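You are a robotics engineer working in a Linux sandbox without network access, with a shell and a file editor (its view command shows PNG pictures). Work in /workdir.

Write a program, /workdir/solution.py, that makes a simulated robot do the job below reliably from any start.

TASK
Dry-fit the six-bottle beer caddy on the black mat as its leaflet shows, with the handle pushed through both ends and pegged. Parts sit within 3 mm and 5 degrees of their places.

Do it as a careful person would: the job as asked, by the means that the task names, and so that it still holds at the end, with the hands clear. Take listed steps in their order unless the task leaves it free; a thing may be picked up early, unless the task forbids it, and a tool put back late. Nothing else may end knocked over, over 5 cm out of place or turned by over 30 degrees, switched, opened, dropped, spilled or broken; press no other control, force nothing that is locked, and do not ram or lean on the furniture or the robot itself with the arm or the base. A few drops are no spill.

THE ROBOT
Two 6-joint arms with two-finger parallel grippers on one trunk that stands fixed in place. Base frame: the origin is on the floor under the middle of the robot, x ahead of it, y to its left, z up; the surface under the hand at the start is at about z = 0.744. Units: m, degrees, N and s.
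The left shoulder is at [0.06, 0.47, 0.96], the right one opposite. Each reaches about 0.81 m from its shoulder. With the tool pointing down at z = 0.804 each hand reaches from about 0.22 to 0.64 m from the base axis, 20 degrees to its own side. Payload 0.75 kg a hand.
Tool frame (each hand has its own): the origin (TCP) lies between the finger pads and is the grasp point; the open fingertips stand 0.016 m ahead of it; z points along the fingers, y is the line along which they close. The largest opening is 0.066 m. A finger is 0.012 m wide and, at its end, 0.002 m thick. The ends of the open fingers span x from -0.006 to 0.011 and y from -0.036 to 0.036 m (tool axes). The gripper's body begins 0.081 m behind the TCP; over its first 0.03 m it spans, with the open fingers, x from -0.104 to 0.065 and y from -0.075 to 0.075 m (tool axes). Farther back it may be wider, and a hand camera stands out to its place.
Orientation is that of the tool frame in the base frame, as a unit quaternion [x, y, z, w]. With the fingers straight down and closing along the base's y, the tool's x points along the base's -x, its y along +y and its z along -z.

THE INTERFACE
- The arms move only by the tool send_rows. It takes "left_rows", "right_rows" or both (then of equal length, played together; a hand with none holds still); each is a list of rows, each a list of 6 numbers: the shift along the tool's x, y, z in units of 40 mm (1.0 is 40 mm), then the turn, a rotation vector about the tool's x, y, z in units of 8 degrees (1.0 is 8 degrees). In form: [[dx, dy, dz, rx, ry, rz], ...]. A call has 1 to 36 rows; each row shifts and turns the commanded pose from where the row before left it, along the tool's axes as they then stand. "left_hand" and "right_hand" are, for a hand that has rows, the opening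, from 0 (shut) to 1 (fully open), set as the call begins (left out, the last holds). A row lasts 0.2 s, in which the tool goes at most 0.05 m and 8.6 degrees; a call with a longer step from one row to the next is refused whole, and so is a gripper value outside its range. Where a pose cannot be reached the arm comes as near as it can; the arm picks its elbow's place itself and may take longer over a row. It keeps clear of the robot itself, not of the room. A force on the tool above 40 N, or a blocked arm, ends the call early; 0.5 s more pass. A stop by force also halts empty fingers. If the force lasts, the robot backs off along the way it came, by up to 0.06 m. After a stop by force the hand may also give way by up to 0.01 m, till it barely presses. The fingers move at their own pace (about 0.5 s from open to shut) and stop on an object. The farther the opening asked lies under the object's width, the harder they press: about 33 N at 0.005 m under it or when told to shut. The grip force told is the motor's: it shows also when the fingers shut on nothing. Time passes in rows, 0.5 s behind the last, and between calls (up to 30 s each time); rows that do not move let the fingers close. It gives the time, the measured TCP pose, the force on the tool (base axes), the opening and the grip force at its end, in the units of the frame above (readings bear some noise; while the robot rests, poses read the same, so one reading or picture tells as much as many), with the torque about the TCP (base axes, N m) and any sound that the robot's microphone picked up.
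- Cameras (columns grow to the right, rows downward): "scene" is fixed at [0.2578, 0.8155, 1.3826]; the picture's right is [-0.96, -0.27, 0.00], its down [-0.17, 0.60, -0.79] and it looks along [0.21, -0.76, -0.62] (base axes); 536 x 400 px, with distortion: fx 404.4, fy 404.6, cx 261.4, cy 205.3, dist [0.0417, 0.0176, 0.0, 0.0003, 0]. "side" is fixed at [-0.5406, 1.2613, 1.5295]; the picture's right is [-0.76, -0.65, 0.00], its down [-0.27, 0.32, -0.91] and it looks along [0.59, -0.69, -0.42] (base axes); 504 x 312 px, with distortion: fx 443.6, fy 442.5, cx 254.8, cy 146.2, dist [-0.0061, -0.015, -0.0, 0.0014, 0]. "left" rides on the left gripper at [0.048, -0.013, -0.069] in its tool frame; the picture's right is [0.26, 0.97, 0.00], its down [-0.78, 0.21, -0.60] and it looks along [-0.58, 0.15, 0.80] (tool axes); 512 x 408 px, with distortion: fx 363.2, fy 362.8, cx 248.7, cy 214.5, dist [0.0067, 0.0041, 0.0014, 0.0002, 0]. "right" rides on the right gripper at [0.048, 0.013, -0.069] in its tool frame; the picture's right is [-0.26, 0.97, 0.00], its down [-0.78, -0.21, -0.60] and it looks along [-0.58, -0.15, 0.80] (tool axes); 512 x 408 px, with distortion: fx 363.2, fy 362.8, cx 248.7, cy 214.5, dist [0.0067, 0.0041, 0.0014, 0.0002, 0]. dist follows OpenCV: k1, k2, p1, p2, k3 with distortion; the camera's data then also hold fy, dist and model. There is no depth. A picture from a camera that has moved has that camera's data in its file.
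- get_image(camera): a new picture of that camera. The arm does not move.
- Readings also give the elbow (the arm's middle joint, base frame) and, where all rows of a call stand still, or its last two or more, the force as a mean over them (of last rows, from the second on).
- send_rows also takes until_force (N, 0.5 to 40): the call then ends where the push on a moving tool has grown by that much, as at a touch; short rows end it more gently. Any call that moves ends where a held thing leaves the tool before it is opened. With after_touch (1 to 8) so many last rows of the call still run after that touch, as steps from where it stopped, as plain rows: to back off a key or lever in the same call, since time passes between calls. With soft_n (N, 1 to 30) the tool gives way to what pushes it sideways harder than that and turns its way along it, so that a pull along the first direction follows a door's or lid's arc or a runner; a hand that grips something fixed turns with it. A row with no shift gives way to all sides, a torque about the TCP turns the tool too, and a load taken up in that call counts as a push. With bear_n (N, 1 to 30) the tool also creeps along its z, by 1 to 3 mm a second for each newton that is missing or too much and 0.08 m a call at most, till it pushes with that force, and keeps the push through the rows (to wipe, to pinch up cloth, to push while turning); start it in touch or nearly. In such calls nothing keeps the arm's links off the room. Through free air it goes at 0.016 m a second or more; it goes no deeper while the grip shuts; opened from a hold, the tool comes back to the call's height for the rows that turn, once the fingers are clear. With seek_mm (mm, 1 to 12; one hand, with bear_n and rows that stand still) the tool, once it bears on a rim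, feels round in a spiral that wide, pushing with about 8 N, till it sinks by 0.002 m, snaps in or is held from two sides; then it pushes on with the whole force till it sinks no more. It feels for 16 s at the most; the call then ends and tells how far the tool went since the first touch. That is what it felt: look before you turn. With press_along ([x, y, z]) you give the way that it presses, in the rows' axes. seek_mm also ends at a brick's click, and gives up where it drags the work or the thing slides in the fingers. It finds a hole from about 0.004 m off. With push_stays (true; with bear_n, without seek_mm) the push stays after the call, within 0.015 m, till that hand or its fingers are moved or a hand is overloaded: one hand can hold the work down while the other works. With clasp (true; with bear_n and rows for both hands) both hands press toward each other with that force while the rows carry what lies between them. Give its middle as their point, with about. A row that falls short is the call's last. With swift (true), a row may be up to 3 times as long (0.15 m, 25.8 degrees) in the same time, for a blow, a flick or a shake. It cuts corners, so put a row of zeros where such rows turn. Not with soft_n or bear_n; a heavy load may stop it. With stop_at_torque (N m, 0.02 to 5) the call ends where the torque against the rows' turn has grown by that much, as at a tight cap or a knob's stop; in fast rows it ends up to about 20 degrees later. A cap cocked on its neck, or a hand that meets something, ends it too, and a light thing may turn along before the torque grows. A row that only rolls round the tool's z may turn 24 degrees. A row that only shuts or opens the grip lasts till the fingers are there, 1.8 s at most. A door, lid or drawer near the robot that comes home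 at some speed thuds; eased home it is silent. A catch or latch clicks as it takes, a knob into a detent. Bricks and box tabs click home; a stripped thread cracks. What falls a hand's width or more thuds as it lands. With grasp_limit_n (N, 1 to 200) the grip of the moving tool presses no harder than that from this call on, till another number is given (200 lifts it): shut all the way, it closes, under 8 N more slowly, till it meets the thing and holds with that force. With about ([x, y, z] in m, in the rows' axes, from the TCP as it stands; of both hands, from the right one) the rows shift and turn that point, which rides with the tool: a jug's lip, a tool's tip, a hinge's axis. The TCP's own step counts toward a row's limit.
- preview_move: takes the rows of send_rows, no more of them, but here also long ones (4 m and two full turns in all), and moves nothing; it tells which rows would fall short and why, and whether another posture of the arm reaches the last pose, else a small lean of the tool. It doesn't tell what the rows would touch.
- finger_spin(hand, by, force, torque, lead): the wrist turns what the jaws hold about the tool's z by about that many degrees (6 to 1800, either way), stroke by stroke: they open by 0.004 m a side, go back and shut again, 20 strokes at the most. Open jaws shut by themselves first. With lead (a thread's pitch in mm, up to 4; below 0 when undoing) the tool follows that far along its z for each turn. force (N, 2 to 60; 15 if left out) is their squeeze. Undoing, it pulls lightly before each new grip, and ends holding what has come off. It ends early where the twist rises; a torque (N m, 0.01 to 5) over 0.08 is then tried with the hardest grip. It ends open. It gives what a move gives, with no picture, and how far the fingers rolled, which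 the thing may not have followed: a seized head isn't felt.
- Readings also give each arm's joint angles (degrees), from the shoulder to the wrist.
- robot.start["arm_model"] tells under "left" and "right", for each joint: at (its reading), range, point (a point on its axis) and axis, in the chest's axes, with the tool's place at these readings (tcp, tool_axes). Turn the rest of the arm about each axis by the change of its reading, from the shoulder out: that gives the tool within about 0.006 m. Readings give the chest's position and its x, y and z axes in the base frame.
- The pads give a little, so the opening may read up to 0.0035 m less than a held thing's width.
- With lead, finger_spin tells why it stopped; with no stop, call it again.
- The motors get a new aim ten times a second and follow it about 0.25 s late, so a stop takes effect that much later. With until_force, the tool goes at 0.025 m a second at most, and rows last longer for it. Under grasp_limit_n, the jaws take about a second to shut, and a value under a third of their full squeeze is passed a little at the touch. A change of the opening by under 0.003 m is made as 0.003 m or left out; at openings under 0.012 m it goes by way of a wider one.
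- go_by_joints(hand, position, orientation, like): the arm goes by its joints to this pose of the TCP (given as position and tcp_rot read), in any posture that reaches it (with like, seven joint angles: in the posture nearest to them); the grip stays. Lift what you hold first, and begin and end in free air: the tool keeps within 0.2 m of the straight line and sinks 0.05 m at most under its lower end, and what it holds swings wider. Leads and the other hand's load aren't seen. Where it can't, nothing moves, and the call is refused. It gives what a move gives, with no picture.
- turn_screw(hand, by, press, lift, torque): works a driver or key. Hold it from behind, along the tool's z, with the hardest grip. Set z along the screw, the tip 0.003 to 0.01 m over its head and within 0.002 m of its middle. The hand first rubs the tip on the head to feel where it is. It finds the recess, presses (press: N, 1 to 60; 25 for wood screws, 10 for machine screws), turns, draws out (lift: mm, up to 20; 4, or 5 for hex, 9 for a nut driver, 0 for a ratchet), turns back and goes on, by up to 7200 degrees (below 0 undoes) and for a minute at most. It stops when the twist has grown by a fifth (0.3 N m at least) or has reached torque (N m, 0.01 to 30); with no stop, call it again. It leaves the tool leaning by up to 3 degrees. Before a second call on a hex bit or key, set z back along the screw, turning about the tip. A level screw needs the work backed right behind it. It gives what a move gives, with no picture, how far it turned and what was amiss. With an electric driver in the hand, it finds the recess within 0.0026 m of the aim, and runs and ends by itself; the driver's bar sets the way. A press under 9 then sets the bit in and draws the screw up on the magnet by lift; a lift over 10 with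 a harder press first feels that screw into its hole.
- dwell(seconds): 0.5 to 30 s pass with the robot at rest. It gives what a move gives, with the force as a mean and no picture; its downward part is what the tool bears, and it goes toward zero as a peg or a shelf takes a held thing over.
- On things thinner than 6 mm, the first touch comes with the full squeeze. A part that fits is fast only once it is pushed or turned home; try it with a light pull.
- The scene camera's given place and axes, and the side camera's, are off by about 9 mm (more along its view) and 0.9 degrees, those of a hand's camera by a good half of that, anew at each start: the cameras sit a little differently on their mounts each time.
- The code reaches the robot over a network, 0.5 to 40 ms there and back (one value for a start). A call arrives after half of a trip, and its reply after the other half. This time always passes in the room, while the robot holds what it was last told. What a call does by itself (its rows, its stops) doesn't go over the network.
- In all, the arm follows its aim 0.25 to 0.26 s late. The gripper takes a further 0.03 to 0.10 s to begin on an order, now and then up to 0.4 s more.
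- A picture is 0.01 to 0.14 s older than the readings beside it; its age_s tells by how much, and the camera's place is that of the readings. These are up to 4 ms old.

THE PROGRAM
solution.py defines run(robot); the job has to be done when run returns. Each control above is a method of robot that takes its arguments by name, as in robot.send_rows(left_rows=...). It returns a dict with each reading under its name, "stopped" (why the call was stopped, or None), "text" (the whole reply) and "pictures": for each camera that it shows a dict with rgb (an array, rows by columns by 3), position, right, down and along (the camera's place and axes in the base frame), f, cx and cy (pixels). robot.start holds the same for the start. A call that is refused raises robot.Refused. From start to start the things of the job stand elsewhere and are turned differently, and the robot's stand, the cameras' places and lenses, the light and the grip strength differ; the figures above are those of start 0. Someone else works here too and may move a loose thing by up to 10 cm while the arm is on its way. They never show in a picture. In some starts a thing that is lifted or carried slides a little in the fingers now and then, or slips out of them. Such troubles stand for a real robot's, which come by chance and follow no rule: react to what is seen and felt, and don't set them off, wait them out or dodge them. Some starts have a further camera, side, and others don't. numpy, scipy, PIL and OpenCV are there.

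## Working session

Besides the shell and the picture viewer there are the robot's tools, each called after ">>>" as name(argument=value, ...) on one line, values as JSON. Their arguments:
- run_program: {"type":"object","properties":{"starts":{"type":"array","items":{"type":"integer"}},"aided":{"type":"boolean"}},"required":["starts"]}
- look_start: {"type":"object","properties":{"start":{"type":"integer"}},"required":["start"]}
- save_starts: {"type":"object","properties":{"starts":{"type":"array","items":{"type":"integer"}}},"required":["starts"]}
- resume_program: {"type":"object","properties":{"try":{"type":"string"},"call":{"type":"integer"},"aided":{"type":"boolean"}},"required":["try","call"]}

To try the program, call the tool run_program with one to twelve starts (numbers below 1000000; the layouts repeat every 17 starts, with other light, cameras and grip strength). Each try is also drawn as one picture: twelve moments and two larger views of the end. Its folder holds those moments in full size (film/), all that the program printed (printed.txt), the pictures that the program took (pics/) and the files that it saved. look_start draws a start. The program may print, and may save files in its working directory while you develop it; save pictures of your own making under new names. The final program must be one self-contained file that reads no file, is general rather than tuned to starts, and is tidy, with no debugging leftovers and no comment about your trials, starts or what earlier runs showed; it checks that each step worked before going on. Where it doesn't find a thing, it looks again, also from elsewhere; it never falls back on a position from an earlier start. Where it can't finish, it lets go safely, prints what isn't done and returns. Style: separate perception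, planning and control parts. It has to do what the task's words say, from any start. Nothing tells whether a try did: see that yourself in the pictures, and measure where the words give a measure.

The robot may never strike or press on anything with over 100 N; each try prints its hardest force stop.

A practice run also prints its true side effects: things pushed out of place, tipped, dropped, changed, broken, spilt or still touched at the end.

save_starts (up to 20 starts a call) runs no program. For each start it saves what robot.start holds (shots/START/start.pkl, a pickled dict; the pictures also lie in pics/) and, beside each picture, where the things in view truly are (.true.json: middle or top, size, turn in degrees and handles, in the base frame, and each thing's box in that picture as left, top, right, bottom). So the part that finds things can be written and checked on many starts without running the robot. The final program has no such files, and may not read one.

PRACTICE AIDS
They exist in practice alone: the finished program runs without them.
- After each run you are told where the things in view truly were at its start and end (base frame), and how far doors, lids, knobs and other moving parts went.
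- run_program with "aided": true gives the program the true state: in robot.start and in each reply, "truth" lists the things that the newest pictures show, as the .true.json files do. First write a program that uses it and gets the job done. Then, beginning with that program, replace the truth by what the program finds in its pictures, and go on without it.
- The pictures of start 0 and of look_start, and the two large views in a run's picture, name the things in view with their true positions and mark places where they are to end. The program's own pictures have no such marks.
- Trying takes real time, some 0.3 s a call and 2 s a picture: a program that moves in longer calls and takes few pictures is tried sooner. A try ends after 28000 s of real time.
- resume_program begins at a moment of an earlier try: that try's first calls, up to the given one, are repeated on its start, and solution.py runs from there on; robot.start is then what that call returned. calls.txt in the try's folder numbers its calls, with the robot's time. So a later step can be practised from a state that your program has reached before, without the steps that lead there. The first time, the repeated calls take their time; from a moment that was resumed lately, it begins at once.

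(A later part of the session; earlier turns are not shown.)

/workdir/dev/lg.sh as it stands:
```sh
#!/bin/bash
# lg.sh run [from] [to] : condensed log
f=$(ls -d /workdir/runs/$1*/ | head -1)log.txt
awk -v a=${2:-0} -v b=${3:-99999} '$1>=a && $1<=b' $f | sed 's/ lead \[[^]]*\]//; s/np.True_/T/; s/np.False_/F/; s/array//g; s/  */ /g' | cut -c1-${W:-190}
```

```bash
cd /workdir && W=230 dev/lg.sh 027_start44 809 858 | grep -v "travel\|best ->" | sed 's/ floor0.*handle0/ .. handle0/; s/ end_panel0.*handle0/ .. handle0/; s/ end_panel1.*handle0/ .. handle0/' | cut -c1-170; grep -n "slide True" runs/027_start44/log.txt | cut -c1-140
```

```text
 809 655 glide -> right err [ 4.2 -5.2 2.9] 0.9 F [-10. -15. 0.] w 17.7
 810 656 regain -> ('end_panel0', True)
 810 656 look -> left floor0 115/0.46 end_panel0 287/0.56 end_panel1 936/0.56 long_divider0 104/0.49 short_divider0 201/0.48 short_divider1 76/0.67 red_slat1 210/0.46 pal
 810 656 remainder -> 11.5 of 4.0 astray 6.1 off [11.4 2. -0.6 -0.4 1.5 -1.3]
 810 656 stroke -> False
 811 658 glide -> right err [ 0.2 -0.5 -3.4] 0.4 F [ 12. 18. -14.] w 17.7
 811 658 line_up 
 812 660 look -> left floor0 115/0.45 end_panel0 387/0.44 end_panel1 953/0.56 long_divider0 83/0.59 short_divider0 201/0.42 short_divider1 76/0.65 red_slat1 210/0.43 pale
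 813 662 look -> left floor0 115/0.48 end_panel0 386/0.50 end_panel1 954/0.55 long_divider0 83/0.55 short_divider0 201/0.41 short_divider1 76/0.67 red_slat1 210/0.46 pale
 814 663 glide -> right err [ 1.1 -1.8 -0.9] 0.4 F [ -6. -10. -1.] w 18.0
 815 664 look -> left floor0 115/0.49 end_panel0 356/0.41 end_panel1 954/0.56 long_divider0 83/0.55 short_divider0 201/0.47 short_divider1 76/0.65 red_slat1 210/0.44 pale
 816 665 regain -> ('handle0', True)
 816 666 look -> right .. handle0 417/0.77 | inhand [ 3.5 -1.4 4.7 -5.1 -8.5 -5.1]
 818 670 regain -> ('handle0', True)
 818 670 regain -> ('end_panel0', True)
 818 670 look -> left floor0 373/0.52 end_panel0 77/0.62 end_panel1 1440/0.55 long_divider0 273/0.61 short_divider0 357/0.57 short_divider1 184/0.65 red_slat0 176/0.53 pa
 818 670 settle [-2. -1.6 -4. 2.3 -1.6 -1.1]
 822 674 settle -> [-0.7 -0.6 -1.7 0.7 -1. -0.6]
 823 675 look -> left floor0 372/0.55 end_panel0 77/0.54 end_panel1 1444/0.55 long_divider0 276/0.58 short_divider0 368/0.52 short_divider1 183/0.67 red_slat0 175/0.53 pa
 823 675 settle [-0.7 -0.3 -1.6 0.9 -1.1 -1. ]
 827 678 settle -> [-0.7 -0.5 0.3 -0.2 -0.5 -0.5]
 828 679 regain slide True handle0 [-102.3 -4.3 1.9 -0.9 -1.1 -3. ]
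 828 680 look -> left floor0 371/0.53 end_panel0 66/0.34 end_panel1 1306/0.55 long_divider0 286/0.57 short_divider0 368/0.52 short_divider1 183/0.60 red_slat0 175/0.50 pa
 828 680 settle [101.3 0.9 -0.5 0.9 0.5 2.4]
 832 684 settle TROUBLE the right hand does not get to where it is sent
 832 684 line_up TROUBLE the right hand does not get to where it is sent
 832 684 fit TROUBLE the right hand does not get to where it is sent
 832 684 recover 
 833 685 regain -> ('handle0', True)
 833 685 regain -> ('end_panel1', True)
 833 685 regain -> ('floor0', True)
 833 686 regain -> ('end_panel1', True)
 833 686 regain -> ('handle0', True)
 833 686 look -> right .. handle0 444/0.83 | inhand [ 92.7 0.1 -37.7 -1.4 -4. -9.1]
 833 686 plan -> [('right', 6.8)]
 833 686 fit handle0 fitting 0.0 right c[22. 1. -0.] tilt 89 head 26 q[ 47. 31. 101. -149. 45. 59.] cost 6.8
 834 688 glide -> right err [-4. 2.3 -0.9] 1.2 F [-1. 3. 3.] w 18.5
 834 688 line_up 
 836 692 regain -> ('handle0', False)
 836 693 look -> left .. handle0 607/0.20! | inhand [105.7 -0.1 -43
 839 699 look -> left .. handle0 63/0.22 | inhand [105.8 -0.1 -43.4 -0.1 -4.6 -9.6]
 841 707 look -> left .. handle0 274/0.52 | inhand [105.8 -0.1 -40. 0.9 -3. -7.6]
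 842 709 glide -> right err [ 0.1 -2.3 1. ] 0.5 F [-8. -9. 3.] w 18.0
 843 709 regain -> ('end_panel0', True)
 843 709 regain -> ('floor0', True)
 843 710 look -> left .. handle0 290/0.41 | inhand [105.9 -0.3 -40.3 0.9 -2.7 -7.4]
 844 711 look -> right .. handle0 444/0.76 | inhand [105. -0.7 -43.4 1.1 -3.1 -6.5]
 847 721 regain -> ('handle0', True)
 847 722 look -> left end_panel0 750/0.56 long_divider0 115/0.46 short_divider0 228/0.48 red_slat0 320/0.32 red_slat1 93/0.77 pale_slat0 249/0.38 pale_slat2 171/0.26 pale
 847 722 settle [-1.7 -0.9 -3.9 1.3 1.3 1.5]
 851 725 settle -> [-0.5 -1.3 -1.9 1. -0.3 1.3]
 852 726 regain slide True handle0 [102.2 -0.2 -0.4 0.1 -0. -0.2]
 852 726 look -> left end_panel0 723/0.55 long_divider0 115/0.39 short_divider0 218/0.49 red_slat0 321/0.33 red_slat1 93/0.79 pale_slat0 263/0.38 pale_slat2 172/0.30 pale
 852 726 settle [-101.7 -0.8 -2.9 0.9 0.6 1.4]
 856 731 settle TROUBLE the right hand does not get to where it is sent
 856 731 line_up TROUBLE the right hand does not get to where it is sent
 856 731 fit TROUBLE the right hand does not get to where it is sent
 856 731 recover 
 857 731 regain -> ('end_panel1', True)
 857 731 regain -> ('floor0', True)
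 857 732 look -> right .. handle0 428/0.72 | inhand [12.5 0.5 -7.6 3.3 -7.1 -5. ]
 857 732 plan -> [('right', 3.8)]
 857 732 fit handle0 fitting 0.0 right c[-64. -2. -0.] tilt 94 head 34 q[ 53. 45. 77. -150. 41. 59.] cost 3.8
 858 734 glide -> right err [ 8.4 -9.8 -3.5] 1.3 F [ 8. 11. -11.] w 17.5
 858 734 line_up 
261: 828   679     regain slide True handle0 [-102.3   -4.3    1.9   -0.9   -1.1   -3. ]
299: 852   726     regain slide True handle0 [102.2  -0.2  -0.4   0.1  -0.   -0.2]
```

```bash
cd /workdir && wc -l src/*.py && cat src/h_fit.py
```

```text
   123 src/a_math.py
   234 src/b_shape.py
   112 src/bb_robot.py
   131 src/bc_kit.py
   184 src/c_view.py
   325 src/d_belief.py
   291 src/e_track.py
   194 src/f_find.py
   142 src/g_space.py
   264 src/h_fit.py
   295 src/i_grip.py
   133 src/j_look.py
   160 src/k_drive.py
   146 src/l_crew.py
   314 src/m_work.py
   175 src/n_job.py
  3223 total


# ---------------------------------------------------------------- planning: how each part goes in

def offset(point, place, turn=(0, 0, 0)):
    """A turn (degrees) about a point of a part, and then a shift (both mm)."""
    return moved(about(np.array(point) * MM, rot(np.array(turn) * DEG)), np.array(place) * MM)


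def misfit(world, part, place, point=(0, 0, 0)):
    """The step from a place to a part, taken at a point of the part, and the twin of the part that is nearest."""
    errors = inv(world.floor.pose @ place) @ part.pose @ part.kind.twins
    nearest = np.argmin(norm(rotvec(errors)))
    return np.r_[apply(errors[nearest], point) - point, rotvec(errors[nearest])], part.kind.twins[nearest]


class Stage:
    """One stroke of a fitting: the part's poses, as offsets from its seat, on the way into one support."""

    def __init__(self, mate, tolerance, path, slack, way=-EZ, play=4):
        """tolerance: of the first pose, or None where the joint guides; slack, play: how far (mm) the stroke may end short, aside."""
        self.mate, self.tolerance, self.path, self.way = mate, tolerance, path, way
        self.slack, self.play = slack * MM, play * MM


class Fitting:
    """One manner of putting a part into its place."""

    begun = False  # it begins with the part in a joint
    halfway = False  # it ends before the part is in its place
    leeway = np.inf  # how far the first support may stand from its own place
    care = 0.6  # how much a steady arm matters

    def __init__(self, world, place, mates, entry, stages, cost=0.0, shun=np.zeros_like):
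        """mates: (support, point of the joint in the seated part's axes); stages: a function of the wiggle (mm);
        shun: the cost of holding the part, as a function of where (mm) along it."""
        self.world, self.place, self.entry, self.stages, self.cost, self.shun = world, place, entry, stages, cost, shun
        self.mates = [(support, np.array(point) * MM) for support, point in mates]

    def sockets(self):
        """Where the joints are as the supports stand, in the axes of the place."""
        return np.array([local(self.world.floor.pose @ self.place, apply(support.pose @ inv(support.place) @ self.place, point))
                         for support, point in self.mates])

    def charge(self, grips):
        return self.cost + self.shun(grips[..., 0, 3] / MM)

    def span(self):
        return norm(np.diff(self.sockets(), axis=0)[0])

    def seat(self, mate=0):
        """The part's pose when it sits in its supports as these stand."""
        points, sockets = np.array([point for _, point in self.mates]), self.sockets()
        turn = rot(np.cross(unit(points[-1] - points[0]), unit(sockets[-1] - sockets[0])))
        return self.world.floor.pose @ self.place @ frame(turn, sockets[mate] - turn @ points[mate])

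    def outline(self):
        """The part's poses from the entry on, without the wiggles."""
        poses = [self.entry]
        for pose in (pose for stage in self.stages(0) for pose in (stage.path[0], stage.path[-1])):
            count = int(norm(gap(poses[-1], pose) / spread(35, 15)) + 0.9)
            poses += [blend(poses[-1], pose, (k + 1) / count) for k in range(count)]
        return self.seat() @ np.array([*poses[:-1], pose])

    def way_to(self, pose):
        """The outline from the entry to a pose that lies about on it, and how far off that is (1 is just tolerable)."""
        outline = self.outline()
        distances = [norm(gap(each, pose) / spread(30, 25)) for each in outline]
        return np.array([*outline[:max(np.argmin(distances), 1)], pose]), min(distances)


def panel_fittings(world, place):
    tip = (0, 0, -16)

    def stages(wiggle):
        lean = (2.5, 0, 0)
        strokes = [(0, 0, 21), (0, 0, 14.5), (0, wiggle, 13.5), (0, -wiggle, 12.5), (0, 0, 9)]
        path = [offset(tip, stroke, lean) for stroke in strokes]
        return [Stage(0, spread((1, 0.35, 2), (1, 1, 0.3)), path, 4),
                Stage(0, None, [path[-1], offset(tip, (0, 0, 6)), offset(tip, (0, 0, -2))], 4)]

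    return [Fitting(world, place, [(world.floor, tip)], offset(tip, (0, 0, 45)), stages)]


def long_divider_fittings(world, place):
    """It passes between the end panels askew, and may lean toward the robot until it stands in the groove."""
    foot = (0, 0, 0)

    def fitting(lean, skew_):
        def pose(across, up, turn=0):
            dip = 105 * abs(np.sin(turn * DEG)) * np.sin(lean * DEG)
            return offset(foot, (0, across, up + dip), (lean, 0, 0)) @ frame(rz(turn * DEG))

        def stages(wiggle):
            path = [pose(0, 12, skew_ / 5), pose(0, 11), pose(0, 4.5), pose(wiggle, 3.5), pose(-wiggle, 2.5), pose(0, 0)]
            return [Stage(0, spread((0.6, 0.5, 2), (2, 0.4, 0.4)), path, 5)]

        return Fitting(world, place, [(world.floor, foot)], pose(0, 25, skew_), stages, lean / 10)

    return [fitting(lean, skew_) for lean in (0, 8, 14, 19, 24) for skew_ in (42, -42)]


def short_divider_fittings(world, place):
    """First its notch takes the long divider's edge, and lower down it has to find the long divider's notch."""
    top = (0, 0, 70)

    def stages(wiggle):
        first = [(0, 0, 75), (0, 0, 69), (wiggle / 2, 0, 68), (-wiggle / 2, 0, 67), (0, 0, 66), (0, 0, 62)]
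        second = [(0, 0, 39), (0, 0, 33.5), (0, wiggle, 32.5), (0, -wiggle, 31.5), (0, 0, 30.5), (0, 0, 27)]
        first, second = ([offset(top, stroke) for stroke in strokes] for strokes in (first, second))
        return [Stage(0, spread((0.8, 0.8, 2), 0.7), first, 4), Stage(1, spread((1, 0.6, 2), 0.8), second, 4),
                Stage(1, None, [second[-1], offset(top, (0, 0, -1))], 3.5)]

    return [Fitting(world, place, [(world.fitted(LONG)[0], top), (world.floor, top)], offset(top, (0, 0, 100)), stages)]


def panel_mates(world, place, end, height):
    """The joints with both end panels, the one at the given end first."""
    panels = sorted(world.fitted(PANEL), key=lambda panel: -end * panel.place[0, 3])
    return [(panel, (side * MORTISE, 0, height - place[2, 3] / MM)) for panel, side in zip(panels, (end, -end))]


def away_from(end):
    return lambda x: 0.5 * (end * x > 10)


def spanning(end, height, along, first, second, across=0):
    """The offset of a part between the panels whose ends are so much (mm) above the height."""
    return offset((0, 0, 0), (along, across, height + (first + second) / 2), (0, end * (first - second) / (2 * MORTISE) / -DEG, 0))


def slat_fittings(world, place):
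    """One shoulder goes in first and leans its panel outward as far as the other needs room. The slat is then drawn back,
    and its tenons are laid against the posts, which lead them into the slots. Where the hand cannot follow, it slides down."""
    lift, outward = 118 - place[2, 3] / MM, np.sign(place[1, 3])

    def fitting(end, drop):
        def stages(wiggle):
            spare = made.span() / MM - 2 * MORTISE
            ahead, back = 0.5 + wiggle - spare, -1.5 - spare
            strokes = [(min(-5, ahead), -0.3, 5, 14), (min(-5, ahead), -0.3, -10, 6), (ahead, 0, -10, 5), (ahead, 0, -10, -6),
                       (back, wiggle, -11, -8), (back, wiggle, -21, -17), (back, wiggle * 0.8, -26, -21)]
            path = [spanning(end, lift, end * along, first, second, outward * across) for along, across, first, second in strokes]
            seated = shift(x=-end * spare / 2 * MM, z=(drop - 1) * MM)
            lowering = [Stage(0, None, [path[-1], seated], 4)] if drop < lift - 26 else []
            return [Stage(0, spread((0.7, 0.7, 2), (1, 0.5, 0.25)), path, 4), *lowering]

        made = Fitting(world, place, panel_mates(world, place, end, 100), spanning(end, lift, 0, 25, 30), stages, drop / 15,
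                       away_from(end))
        return made

    return [fitting(end, drop) for end in (1, -1) for drop in (*range(0, int(lift) - 30, 22), lift - 26)]


def rail_fittings(world, place):
    def fitting(end):
        def stages(wiggle):
            first = [(0, 4, 17), (0, -1.5, 12), (wiggle, -2.5, 11), (-wiggle, -3.5, 10), (0, -7, 6)]
            second = [(0, -7, 5), (0, -8, -1.5), (wiggle, -9, -2.5), (-wiggle, -9, -3.5), (0, -11, -9), (0, -16, -16)]
            return [Stage(mate, spread((0.35, 0.8, 2), (1, 0.5, 0.25)),
                          [spanning(end, 15, end * along, a, b) for along, a, b in strokes], 4)
                    for mate, strokes in enumerate((first, second))]

        return Fitting(world, place, panel_mates(world, place, end, 105), spanning(end, 15, 0, 25, 35), stages, shun=away_from(end))

    return [fitting(end) for end in (1, -1)]


def spiral(radius):
    """Points (mm) that wind outward in two turns and then return, each with the share of the way."""
    shares = np.linspace(0, 1, 15)
    return [*np.c_[radius * shares * np.cos(4 * np.pi * shares), radius * shares * np.sin(4 * np.pi * shares), shares], (0, 0, 1)]


class Threading(Fitting):
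    """The handle on its way through both panels, with one end ahead. Its poses are told by where (mm) that tip has reached."""

    SEATED, BALANCED = 147.3, 147.3 - MORTISE
    care = 1.2

    def __init__(self, world, place, end, reached, stages, shun):
        first, second = panel_mates(world, place, -end, 216.1)
        self.end, self.reached = end, reached
        super().__init__(world, place, [first, (world.floor, (0, 0, 0)), second], self.pose(reached), stages, shun=shun)

    def pose(self, reached, across=0, up=0):
        """Once it is well through the first hole, the tip moves aside by a swing about that."""
        end, along = self.end, self.end * (reached - self.SEATED)
        if reached < 0:
            return offset((0, 0, 0), (along, across, up + 0.75))
        return offset((-end * MORTISE - along, 0, 0), (along, 0, 0.75), end * np.array([0, -up, across]) / (reached + MORTISE) / DEG)

    def through(self, mate, face, wiggle):
        """The tip feels for the hole in a panel's face and goes through it."""
        feeling = [self.pose(face + 1.5 + 2.5 * share, across, up) for across, up, share in spiral(wiggle)]
        path = [self.pose(face - 6), *feeling, self.pose(face + 9)]
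        return [Stage(mate, spread((2.5, 0.35, 0.35), 0.6), path, 4, self.end * EX), *self.onward(mate, (face + 9, face + 19), 5)]

    def onward(self, mate, stops, slack):
        return [Stage(mate, None, [self.pose(a), self.pose(b)], slack, self.end * EX, 9) for a, b in zip(stops, stops[1:])]


class FirstHole(Threading):
    """The handle is pushed through one panel until it balances there."""

    halfway = True

    def __init__(self, world, place, end):
        def stages(wiggle):
            return [*self.through(0, -118, wiggle), *self.onward(0, (-99, -70, -20), 9), *self.onward(0, (-20, self.BALANCED), 5)]

        super().__init__(world, place, end, -150, stages, lambda x: np.abs(x) / 100)


class SecondHole(Threading):
    """Held near its tip, the handle is led through the other panel, and is then set in the middle."""

    begun = True

    def __init__(self, world, place, along):
        def stages(wiggle):
            centring = Stage(1, spread((0.8, 3, 3), 3), [self.pose(self.SEATED)] * 2, 2.5, end * EX, 6)
            return [*self.through(2, 106, wiggle), *self.onward(2, (125, 142), 6), centring] if self.reached < 122 else [centring]

        end = -1 if along > 0 else 1
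        super().__init__(world, place, end, self.SEATED - abs(along), stages, lambda x: np.abs(end * x - 78) / 12)


def threaded(world):
    """Whether the handle is well on its way through the panels."""
    return np.all(np.abs(misfit(world, *world.parts(HANDLE), *HANDLE.places)[0]) < spread((160, 25, 25), 15))


def handle_fittings(world, place):
    if threaded(world):
        return [SecondHole(world, place, misfit(world, *world.parts(HANDLE), place)[0][0] / MM)]
    return [FirstHole(world, place, end) for end in (1, -1)]


def peg_fittings(world, place):
    """Once its pin is in the bore, the peg draws the handle to where its head clears the panel."""
    tip, panel = (0, 0, -26), min(world.fitted(PANEL), key=lambda each: norm(each.place[:3, 3] - place[:3, 3]))
    outward = np.sign(place[0, 3])

    def fitting(drop):
        def stages(wiggle):
            strokes = [(0, 0, 30), *[(a, b, 24.5 - 2.5 * share) for a, b, share in spiral(wiggle)], (0, 0, 17)]
            path = [offset(tip, stroke) for stroke in strokes]
            beside = [offset(tip, (outward, 0, up)) for up in (17, 10)]
            return [Stage(0, spread((0.3, 0.3, 2), (1.5, 1.5, 30)), path, 4), Stage(1, None, [path[-1], *beside], 3),
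                    Stage(2, None, [beside[-1], shift(z=drop * MM)], 4)]

        mates = [(support, tip) for support in (world.fitted(HANDLE)[0], panel, world.floor)]
        made = Fitting(world, place, mates, offset(tip, (0, 0, 55)), stages, drop / 10)
        made.leeway, made.care = 4.5 * MM, 1.5
        return made

    return [fitting(drop) for drop in (1, 6, 10)]


# The leaflet's steps after the floor: a kind, its fittings, and which of its places are filled, the far ones first.
STEPS = [(PANEL, panel_fittings, (0, 1)), (LONG, long_divider_fittings, (0,)), (SHORT, short_divider_fittings, (0, 1)),
         (PALE, slat_fittings, (0, 1)), (RED, slat_fittings, (0, 1)), (PALE, slat_fittings, (2, 3)),
         (RAIL, rail_fittings, (0, 1)), (HANDLE, handle_fittings, (0,)), (PEG, peg_fittings, (0, 1))]
```

```bash
cd /workdir && cat src/m_work.py
```

```text
# ---------------------------------------------------------------- control: taking, handing over and fitting a part

class Handling:
    """Brings one part into one place."""

    SLIDE = spread((0.7, 0.2, 0.7), (0.4, 1.2, 0.4))  # how a part may shift between the pads when it is pushed

    def __init__(self, crew, part):
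        self.crew, self.world, self.part, self.planner = crew, crew.world, part, Planner(crew.world, part)

    @property
    def pads(self):
        return self.part.parent.pose @ frame(place=PAD)

    def look(self, hand):
        return self.crew.look(hand.name, self.part)

    def way_off(self, hand, grip, width):
        """A straight way of the fingers off the part, as tool poses in its axes, and how wide they can open on it."""
        pose, others = self.part.pose, [Space.arm_of(self.world.other(hand), margin=0)]
        lines, _ = self.planner.exits(self.planner.space(hand, width, others), (pose @ grip)[None], grip[None], Planner.GRACE)
        tools = np.array([pose @ grip, *lines[0]])
        widths = width + np.array([0, 6, 12, 20]) * MM
        room = np.array([(self.planner.space(hand, each, others).clearance(hand.linkage.joints(tools), 8 * MM).min(),
                          hand.linkage.hand(each + SPARE).at(tools).clearance(self.part.boxes, 3 * MM).min()) for each in widths])
        return inv(pose) @ lines[0], widths[np.all(room >= room[0] - 0.5 * MM, 1)][-1] + SPARE

    def approach(self, hold):
        """Brings the open hand before the part and looks. Gives the way in, or None if the part is not where that led."""
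        part, hand = self.part, hold.hand
        line, opening = self.way_off(hand, hold.grip, hold.width)
        aim = part.pose @ hold.grip
        q = hand.linkage.joints(part.pose @ line[-1])
        wide = self.crew.space(hand, FULL_OPEN, []).clearance(q) > 15 * MM
        self.crew.go(hand, q, FULL_OPEN if wide else opening, np.array([aim, part.pose @ line[1]]))
        part.trust = np.minimum(part.trust, 0.5)
        self.look(hand)
        if part.trust[0] < 0.5 or part.sureness < 0:
            raise Trouble(f"the {part.kind.name} is not where it was")
        space = self.planner.space(hand, hold.width)
        free = space.reach(part.pose @ np.array([hold.grip, *line]), MM)[1] > -2 * Planner.GRACE
        return (line, opening) if free and norm(gap(aim, part.pose @ hold.grip) / spread(20, 15)) < 1 else None

    def take(self, hold):
        """Shuts a hand on the part, wherever that rests or is held. Tells whether the plan still held."""
        part, hand, drive = self.part, hold.hand, self.crew.drives[hold.hand]
        way = self.approach(hold)
        if way is None:
            return False
        line, opening = way
        tools = part.pose @ line
        try:
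            drive.glide(tools[-2::-1], 12 * MM, opening)
            at = part.pose @ hold.grip @ frame(place=PAD)
            if Question(self.world, part, (hand, at, spread(1.0, 1.5))).doubt() > 1:
                self.look(hand)
            drive.glide([part.pose @ hold.grip], 5 * MM)
            drive.settle(part.pose @ hold.grip, at, spread((1.5, 1, 1), 1.5), 2)
            drive.grip(0)
            if not max(hold.width - 4.5 * MM, EMPTY) < hand.opening < hold.width + 2.5 * MM:
                raise Trouble(f"the fingers missed the {part.kind.name}")
        except Trouble:
            part.trust[:] = 0
            drive.grip(opening)
            drive.glide(tools[1:], 12 * MM)
            raise
        part.attach(hand)
        part.disturb(spread((0.5, 4, 0.5), (3, 0.7, 3)), self.pads)
        misses = gap(np.eye(4), inv(self.pads) @ hand.pose @ inv(hold.grip) @ inv(part.pose) @ self.pads)
        part.constrain(hand, self.pads, misses, spread((np.inf, 0.4, np.inf), (1, np.inf, 1)))
        return True

    def pick(self, hold):
        if self.take(hold) and not self.planner.begun:
            self.crew.drives[hold.hand].glide(hold.way[-2::-1] @ inv(hold.way[-1]) @ hold.hand.pose, 10 * MM)
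            self.part.disturb(self.SLIDE, self.pads)

    def carry(self, pose, further=()):
        hand = self.part.parent
        self.crew.go(hand, hand.linkage.joints(pose @ inv(self.part.value)), further=[each @ inv(self.part.value) for each in further])

    def leave(self, hand, width):
        """Opens the fingers and draws them off the part."""
        drive, (line, opening) = self.crew.drives[hand], self.way_off(hand, inv(self.part.pose) @ hand.pose, width)
        drive.grip(opening)
        if hand.opening < opening - 2 * MM:  # the fingers are wedged in a gap
            drive.grip(hand.opening - 3.2 * MM)
        drive.glide(self.part.pose @ line[:3], 12 * MM)

    def hand_over(self, giver, taker):
        self.carry(taker.pose, [taker.pose])
        if self.take(taker):
            self.leave(giver.hand, giver.width)
            self.part.disturb(self.SLIDE, self.pads)

    def release(self):
        """Leaves the part loose where it is; it may tip a little."""
        hand = self.part.parent
        self.part.attach(self.world.bench)
        self.leave(hand, hand.opening + 2 * MM)
        self.part.trust[:] = 0
        self.part.disturb(spread((1.5, 1, 2), (1, 3.5, 1.5)))

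    def put_down(self):
        if not (self.part.kind is HANDLE and threaded(self.world)):
            pose = self.planner.resting_place()
            self.carry(moved(pose, 0.06 * EZ))
            self.move([moved(pose, -2 * MM * EZ)], 5 * MM, free=False)
        self.release()

    def move(self, poses, pace, free=True):
        self.crew.drives[self.part.parent].glide(np.array(poses) @ inv(self.part.value), pace, free=free)

    def question(self, fitting, stage):
        support, point = fitting.mates[stage.mate]
        at, ignored = fitting.seat(stage.mate) @ frame(place=point), np.full(3, np.inf)
        return Question(self.world, self.part, (support, at, np.r_[stage.tolerance[:3], ignored]),
                        (self.world.floor, at, np.r_[ignored, stage.tolerance[3:]]))

    def watch(self, fitting, stage, used):
        """Brings the idle hand's camera to where it will see the start of a stage best, out of the part's way."""
        hand, grip = self.part.parent, inv(self.part.value)
        room = self.crew.sweep(hand, np.array([hand.pose, *fitting.outline() @ grip]))
        with supposing(self.world, hand, hand.linkage.joints(fitting.seat(stage.mate) @ stage.path[0] @ grip)):
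            q = self.crew.post(self.world.other(hand), self.question(fitting, stage), room, used)
        self.crew.stand(self.world.other(hand), q)

    def sight(self, fitting, stage):
        """Looks, if need be from several sides, until the part and the caddy are both plainly seen."""
        part, watcher, used = self.part, self.world.other(self.part.parent), []
        part.trust[:] = 0
        for _ in range(4):
            self.watch(fitting, stage, used)
            sighting = self.look(watcher)
            if min(sighting.evidence[part].support[0], sighting.total(self.world.family(self.world.floor)).support[0]) > 0.3:
                for eye in (watcher, part.parent):
                    if part.sureness < 1:
                        self.look(eye)
                if part.sureness >= 1:
                    return
            used.append(sighting.camera.pose[:3, 3])
            part.disturb(self.SLIDE * 3, self.pads)
        raise Trouble(f"the {part.kind.name} or the caddy is not seen where it should be")

    def line_up(self, fitting, stage):
        """Brings the part to the start of a stage, as exactly as that needs."""
        hand, watcher = self.part.parent, self.world.other(self.part.parent)
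        self.sight(fitting, stage)
        if not np.isfinite(self.planner.present_cost([fitting], np.eye(4)[None], 3 * Planner.GRACE)[0]):
            raise Trouble(f"the {self.part.kind.name} has shifted too far in the fingers")
        if norm(fitting.sockets()[0] - fitting.mates[0][1]) > fitting.leeway:
            raise Trouble(f"the {fitting.mates[0][0].kind.name} has shifted")
        self.move([fitting.seat(stage.mate) @ stage.path[0]], 8 * MM)
        for eye in (watcher, hand):
            if self.question(fitting, stage).doubt() > 1:
                self.look(eye)
        if self.part.sureness < 1 or self.question(fitting, stage).doubt() > 1.7:
            with suppress(NoWay):
                self.watch(fitting, stage, [self.world.cameras[watcher.name].pose[:3, 3]])
            self.look(watcher)
        for again in (True, True, False):
            at, before = self.question(fitting, stage).terms[0][1], hand.pose
            self.crew.drives[hand].settle(fitting.seat(stage.mate) @ stage.path[0] @ inv(self.part.value), at, stage.tolerance * 1.2)
            if not again or norm(apply(hand.pose @ inv(before), at[:3, 3]) - at[:3, 3]) < 1.5 * MM:
                return
            self.look(watcher)

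    def remainder(self, fitting, stage):
        """Looks how far the part has stayed short of the end of a stage, and how far it has gone astray."""
        self.part.disturb(self.SLIDE, self.pads)
        self.jostle()
        sighting = self.look(self.world.other(self.part.parent))
        if sighting.total(self.world.family(self.world.floor)).support[0] < 0.15:
            raise Trouble("the caddy has been pushed out of place")
        points = np.clip(local(stage.path[-1], np.array([point for _, point in fitting.mates])), self.part.shape.low, self.part.shape.high)
        misses = apply(stage.path[-1], points) - local(fitting.seat(stage.mate), apply(self.part.pose, points))
        return np.max(misses @ stage.way), norm(np.cross(misses, stage.way)).max()

    def stroke(self, fitting, stage):
        """Moves the part along a stage's path, and presses on where the joint guides it. Tells whether it got there."""
        guided, drive = stage.tolerance is None, self.crew.drives[self.part.parent]
        self.move(fitting.seat(stage.mate) @ np.array(stage.path[1:]), 6 * MM if guided else 2 * MM, free=False)
        short, astray = self.remainder(fitting, stage)
        for limit in np.array([14, 9, 5] * guided) * MM:
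            if stage.slack < abs(short) < limit and astray < stage.play:
                push = fitting.seat(stage.mate)[:3, :3] @ stage.way * np.clip(short, -5 * MM, 5 * MM)
                drive.send([moved(drive.aim, push * share) for share in (0.5, 1, 1)])
                short, astray = self.remainder(fitting, stage)
        return short < max(stage.slack, 2 * MM) and astray < 1.5 * stage.play

    def jostle(self):
        """Allows for what a touch may have done to the caddy."""
        self.world.floor.disturb(spread((0.3, 0.3, 0), (0, 0, 0.15)))
        for part in self.world.fitted():
            if part is not self.world.floor:
                part.disturb(spread((2.5 if part.kind in SLIDING else 0.1, 0.1, 0.1), (0.7 if part.kind is PANEL else 0.3, 0.05, 0.05)))
                if part is not self.part:
                    part.confine()

    def tip_up(self, hand, seat, width):
        """Leads a leaning part upright between the loosened fingers, until it stays so."""
        part, drive, beyond = self.part, self.crew.drives[hand], 0.0
        point = local(part.pose, apply(hand.pose, PAD)) * [1, 0, 1]
        for _ in range(6):
            lean = local(seat, apply(part.pose, point))[1]
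            if abs(lean) < 3 * MM:
                return
            beyond -= np.sign(lean) * 2 * MM
            drive.grip(width + 7 * MM)
            drive.glide([moved(hand.pose, apply(seat, point + beyond * EY) - apply(hand.pose, PAD))], 3 * MM)
            drive.grip(width + 22 * MM)
            part.reset(seat, spread(0.5, (7, 0.3, 0.4)))
            self.look(self.world.other(hand))

    def drag(self, hand, target):
        """Takes the floor by one end and brings that end to where it is in the target pose."""
        floor, drive = self.part, self.crew.drives[hand]
        holds = self.planner.holds(hand, self.planner.options(hand, floor.pose[None]))
        if not holds:
            return
        hold = min(holds.values(), key=lambda each: each.cost)
        end = apply(hold.grip, PAD)
        if norm((apply(floor.pose, end) - apply(target, end))[:2]) < 1.5 * MM:
            return
        if not self.take(hold):
            return
        along = np.sign(end[0]) * (apply(target, end) - apply(floor.pose, end * [-1.05, 1, 1]))
        turn = about(apply(floor.pose, end), rz(np.arctan2(along[1], along[0]) - heading(floor.pose)))
        height, tool = floor.pose[2, 3], moved(turn @ hand.pose, (apply(target, end) - apply(floor.pose, end)) * [1, 1, 0])
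        drive.glide([moved(hand.pose, 5 * MM * EZ), moved(tool, 5 * MM * EZ)], 2 * MM, free=False)
        for _ in range(3):
            miss = (tool[:3, 3] - hand.pose[:3, 3]) * [1, 1, 0]
            if norm(miss) > 0.8 * MM:
                drive.send([moved(drive.aim, miss * share) for share in (0.5, 1, 1)])
        drive.glide([tool], 2 * MM, free=False)
        floor.attach(self.world.bench)
        floor.reset(frame(rz(heading(floor.pose)), (*floor.pose[:2, 3], height)), spread((2, 2, 0.3), (0.1, 0.1, 1)))
        self.leave(hand, hold.width)
        self.crew.stand(hand, self.crew.post(hand, Question(self.world, floor, (self.world.mat, floor.pose, spread(1, 0.3)))))
        self.look(hand)

    def attempt(self, fitting, numbers, wiggle):
        """Lines the part up for some stages and goes through them, or else back to their start."""
        self.line_up(fitting, fitting.stages(wiggle)[numbers[0]])
        stages = [fitting.stages(wiggle)[number] for number in numbers]
        for done, stage in enumerate(stages):
            if not self.stroke(fitting, stage):
                starts = [fitting.seat(each.mate) @ each.path[0] for each in stages[done::-1]]
                self.move([*starts, moved(starts[-1], -4 * MM * fitting.seat()[:3, :3] @ stage.way)], 6 * MM, free=False)
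                self.jostle()
                return False
        return True

    def insert(self, fitting):
        stages = fitting.stages(0)
        starts = [number for number, stage in enumerate(stages) if stage.tolerance is not None]
        for numbers in map(range, starts, starts[1:] + [len(stages)]):
            if not any(self.attempt(fitting, numbers, wiggle) for wiggle in (2, 2.5, 3, 3.5)):
                raise Trouble(f"the {self.part.kind.name} does not go in")

    def back_out(self, fitting):
        self.move(fitting.way_to(self.part.pose)[0][-2::-1], 6 * MM, free=False)
        self.jostle()

    def leave_seated(self, hold):
        part, fitting = self.part, hold.fitting
        part.attach(self.world.floor)
        part.place, part.trust[:] = fitting.place, 0
        if part.kind is LONG:
            self.tip_up(hold.hand, fitting.seat(), hold.width)
        self.leave(hold.hand, hold.width)
        self.jostle()
        seat = fitting.seat() @ shift(x=local(fitting.seat(), part.pose[:3, 3])[0] * (part.kind in SLIDING))
        for pose in (seat, part.pose):  # it has slid home, or it has stuck
            part.reset(pose, spread((1.5 if part.kind in SLIDING else 0.5, 0.5, 0.5), (1.5, 0.3, 0.4)))
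            if not self.look(self.world.other(hold.hand)).evidence[part].against:
                return
            part.trust[:] = 0
        part.reset(seat, spread((1, 1, 2), 1.5))

    def fit(self, hold):
        part, fitting = self.part, hold.fitting
        part.relabel(inv(hold.twin))
        outline = fitting.outline()
        if fitting.begun:
            self.move(outline[:1], 6 * MM, free=False)
        else:
            self.carry(outline[0], outline[1::2])
        try:
            self.insert(fitting)
        except Trouble:
            if not (part.lost or fitting.begun):
                self.back_out(fitting)
            raise
        if fitting.halfway:
            self.release()
            self.look(self.world.other(hold.hand))
        else:
            self.leave_seated(hold)

    def run(self, fittings, place):
        for _ in range(14):
            holds = self.planner.plan(fittings(self.world, place))
            if self.part.parent is not holds[0].hand:
                self.pick(holds[0])
            elif len(holds) > 1:
                self.hand_over(*holds)
            else:
                self.fit(holds[0])
            if self.part.place is not None:
                return
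        raise NoWay(f"no good grip was found on the {self.part.kind.name}")
```

```bash
cd /workdir && cat src/k_drive.py
```

```text
# ---------------------------------------------------------------- control: moving the soft arms

class Lead:
    """How far each joint's command has to run ahead of the joint, learnt as the arm moves.

    Its terms: friction against the joint's way, sag under the arm's weight and under the load, a bias, and a local rest."""

    LOCAL = np.array([0.05, 0.15, 0.15, 0.12, 0.12, 0.1]) * DEG
    NOISE = np.array([0.06, 0.12, 0.15, 0.08, 0.15, 0.08]) * DEG

    def __init__(self, linkage):
        self.linkage = linkage
        self.value = np.array([[0.15, 0, 0, 0], [0.81, -0.1, -0.25, -0.27], [0.4, -0.05, -0.3, -0.09],
                               [0.13, -0.69, -1.5, 0], [0.12, -0.25, -1, -0.1], [0.1, 0, -1.5, 0]]) * DEG
        doubt = np.array([[0.07, 0, 0, 0.08], [0.2, 0.04, 0.15, 0.2], [0.15, 0.06, 0.2, 0.2],
                          [0.07, 0.3, 1, 0.15], [0.07, 0.25, 0.7, 0.15], [0.07, 0, 1, 0.15]]) * DEG
        self.value = np.c_[self.value, np.zeros(6)]
        self.cov = np.array([np.diag(np.square(row)) for row in np.c_[doubt, self.LOCAL]])
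        self.way, self.q = np.zeros(6), np.zeros(6)
        self.load = (0.0, np.zeros(3))  # its weight, and its centre in the tool's axes

    def kept(self, q):
        return np.exp(-norm(q - self.q) / 0.7)

    def terms(self, q, way):
        centre = apply(self.linkage.tool(q), self.load[1])
        load = -self.load[0] * np.r_[EZ, np.cross(centre, EZ)] @ self.linkage.screws(q)
        return np.c_[way, self.linkage.loads(q), load, np.ones(6), np.full(6, self.kept(q))]

    def at(self, q, way):
        return np.sum(self.terms(q, way) * self.value, 1)

    def learn(self, q, way, lead, joints):
        kept, self.q = self.kept(q), q
        self.value[:, -1] *= kept
        self.cov[:, -1] *= kept
        self.cov[:, :, -1] *= kept
        self.cov[:, -1, -1] += (1 - kept ** 2) * self.LOCAL ** 2
        for j, terms in zip(np.flatnonzero(joints), self.terms(q, way)[joints]):
            gain = self.cov[j] @ terms / (terms @ self.cov[j] @ terms + self.NOISE[j] ** 2)
            self.value[j] += gain * np.clip(lead[j] - terms @ self.value[j], -0.7 * DEG, 0.7 * DEG)
            self.cov[j] -= np.outer(gain, terms @ self.cov[j])

    def insist(self, lags):
        """Joints that have stuck get more lead."""
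        self.value[:, -1] += np.clip(0.7 * lags, -0.3 * DEG, 0.3 * DEG)


class Drive:
    """Moves one arm so that its tool truly gets to where it is sent."""

    def __init__(self, robot, world, hand):
        self.robot, self.world, self.hand, self.linkage = robot, world, hand, hand.linkage
        self.lead = Lead(hand.linkage)
        self.aim = self.linkage.tool(hand.parent.read)
        self.shut = False
        self.drift = np.inf  # how many calls ago the commanded pose was set outright

    def sync(self):
        """Sets the commanded pose outright, since rows only tell changes to it."""
        read = self.hand.parent.read
        if np.isinf(self.drift):
            self.lead.way = np.zeros(6)
            self.aim = self.linkage.tool(read + self.lead.at(read, self.lead.way))
        with suppress(self.robot.Refused):
            reply = self.robot.go_by_joints(hand=self.hand.name, position=self.aim[:3, 3].tolist(),
                                            orientation=Rotation.from_matrix(self.aim[:3, :3]).as_quat().tolist(),
                                            like=np.insert(read / DEG, 2, 0).tolist())
            self.world.follow(reply)
            self.drift = np.inf if reply["stopped"] else 0

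    def send(self, aims, opening=None, **options):
        """Plays rows through commanded poses."""
        rows = []
        for aim in aims:
            step = gap(self.aim, aim)
            count = int(max(norm(step[:3]) / 0.049, norm(step[3:]) / (8.5 * DEG))) + 1
            for k in range(count):
                pose = blend(self.aim, aim, 1 / (count - k))
                rows.append((gap(self.aim, pose) / spread(40, 8)).tolist())
                self.aim = pose
        if opening is not None:
            self.shut = opening == 0
            options[self.hand.name + "_hand"] = float(np.clip(opening / FULL_OPEN, 0, 1))
        for first in range(0, len(rows), 36):
            reply = self.robot.send_rows(**{self.hand.name + "_rows": rows[first:first + 36]}, **options)
            self.world.follow(reply)
            self.drift += 1
            if reply["stopped"]:
                self.drift = np.inf
                self.sync()
            for hand in self.world.hands.values():
                part = self.world.held(hand)
                if part and hand.opening < EMPTY:
                    self.world.lose(part)
                    raise Trouble(f"the {part.kind.name} slipped out of the {hand.name} hand")
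            if reply["stopped"]:
                raise Trouble(f"the {self.hand.name} arm was stopped: {reply['stopped']}")

    def play(self, path, opening=None, free=True):
        """Leads the joints through true angles, one set for each row."""
        part = self.world.held(self.hand)
        self.lead.load = (part.kind.weight, apply(part.value, part.kind.centre)) if part and part.kind is not FLOOR else (0.0, np.zeros(3))
        begin = last = self.hand.parent.read
        command, way, aims = self.linkage.joints(self.aim), self.lead.way, []
        travelled = np.zeros(6)
        for q in path:
            read = self.hand.reading_for(q)
            moving = np.abs(read - last) > np.where(np.sign(read - last) == way, 0.02, 0.06) * DEG
            turned = moving & (np.sign(read - last) != way)
            travelled = np.where(turned, 0, travelled) + np.abs(read - last) * moving
            way, last = np.where(moving, np.sign(read - last), way), np.where(moving, read, last)
            command = np.where(moving, read + self.lead.at(read, way), command)
            aims.append(self.linkage.tool(command))
        self.lead.way = way
        self.send(aims, opening)
        read = self.hand.parent.read
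        if free and np.isfinite(self.drift):
            asked, stuck = travelled > 0.04 * DEG, np.abs(read - begin) < 0.04 * DEG
            self.lead.learn(read, way, command - read, asked & ~stuck)
            self.lead.insist(np.where(asked & stuck, last - read, 0))

    def travel(self, space, corners, opening=None):
        """Goes through free air along a route."""
        if np.isinf(self.drift) or (self.drift > (30 if space.load else 5) and space.clearance(self.hand.q) >= 0.6 * space.SAFE):
            self.sync()
        self.play(space.paced(corners), opening)

    def glide(self, poses, pace=8 * MM, opening=None, free=True):
        """Goes in straight lines through tool poses, by so much in each row."""
        line, last = [], self.hand.pose
        for pose in poses:
            step = gap(last, pose)
            count = int(max(norm(step[:3]), norm(step[3:]) * 0.2) / pace) + 1
            line += [blend(last, pose, (k + 1) / count) for k in range(count)]
            last = pose
        self.play(self.linkage.joints(np.array(line + line[-1:])), opening, free)

    def settle(self, pose, at, tolerance, tries=4):
        """Trims the tool to a pose, within a tolerance at the pose 'at'. Shoulder and elbow turn back only if they must."""
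        for left in range(tries, -1, -1):
            miss = gap(np.eye(4), inv(at) @ pose @ inv(self.hand.pose) @ at) / tolerance
            if np.abs(miss).max() < 1 or not left:
                break
            rows = adjoint(inv(at)) @ self.linkage.screws(self.hand.q) / tolerance[:, None]
            choices = []
            for stiff in ((), (1,), (2,), (1, 2)):
                ease = np.where(np.isin(np.arange(6), stiff), 1e-4, 0.7) * DEG
                step = np.linalg.solve(rows.T @ rows + np.diag(ease ** -2), rows.T @ miss)
                back = (step * self.lead.way < -0.01 * DEG)[1:3]
                choices.append((np.abs(rows @ step - miss).max() + 0.6 * back.sum(), step))
            self.play([self.linkage.joints(self.hand.pose) + min(choices, key=lambda choice: choice[0])[1]] * 2)
        if norm((miss * tolerance)[:3]) > 9 * MM:
            self.drift = np.inf
            raise Trouble(f"the {self.hand.name} hand does not get to where it is sent")

    def grip(self, opening, **options):
        self.send([self.aim], opening, **options)
```

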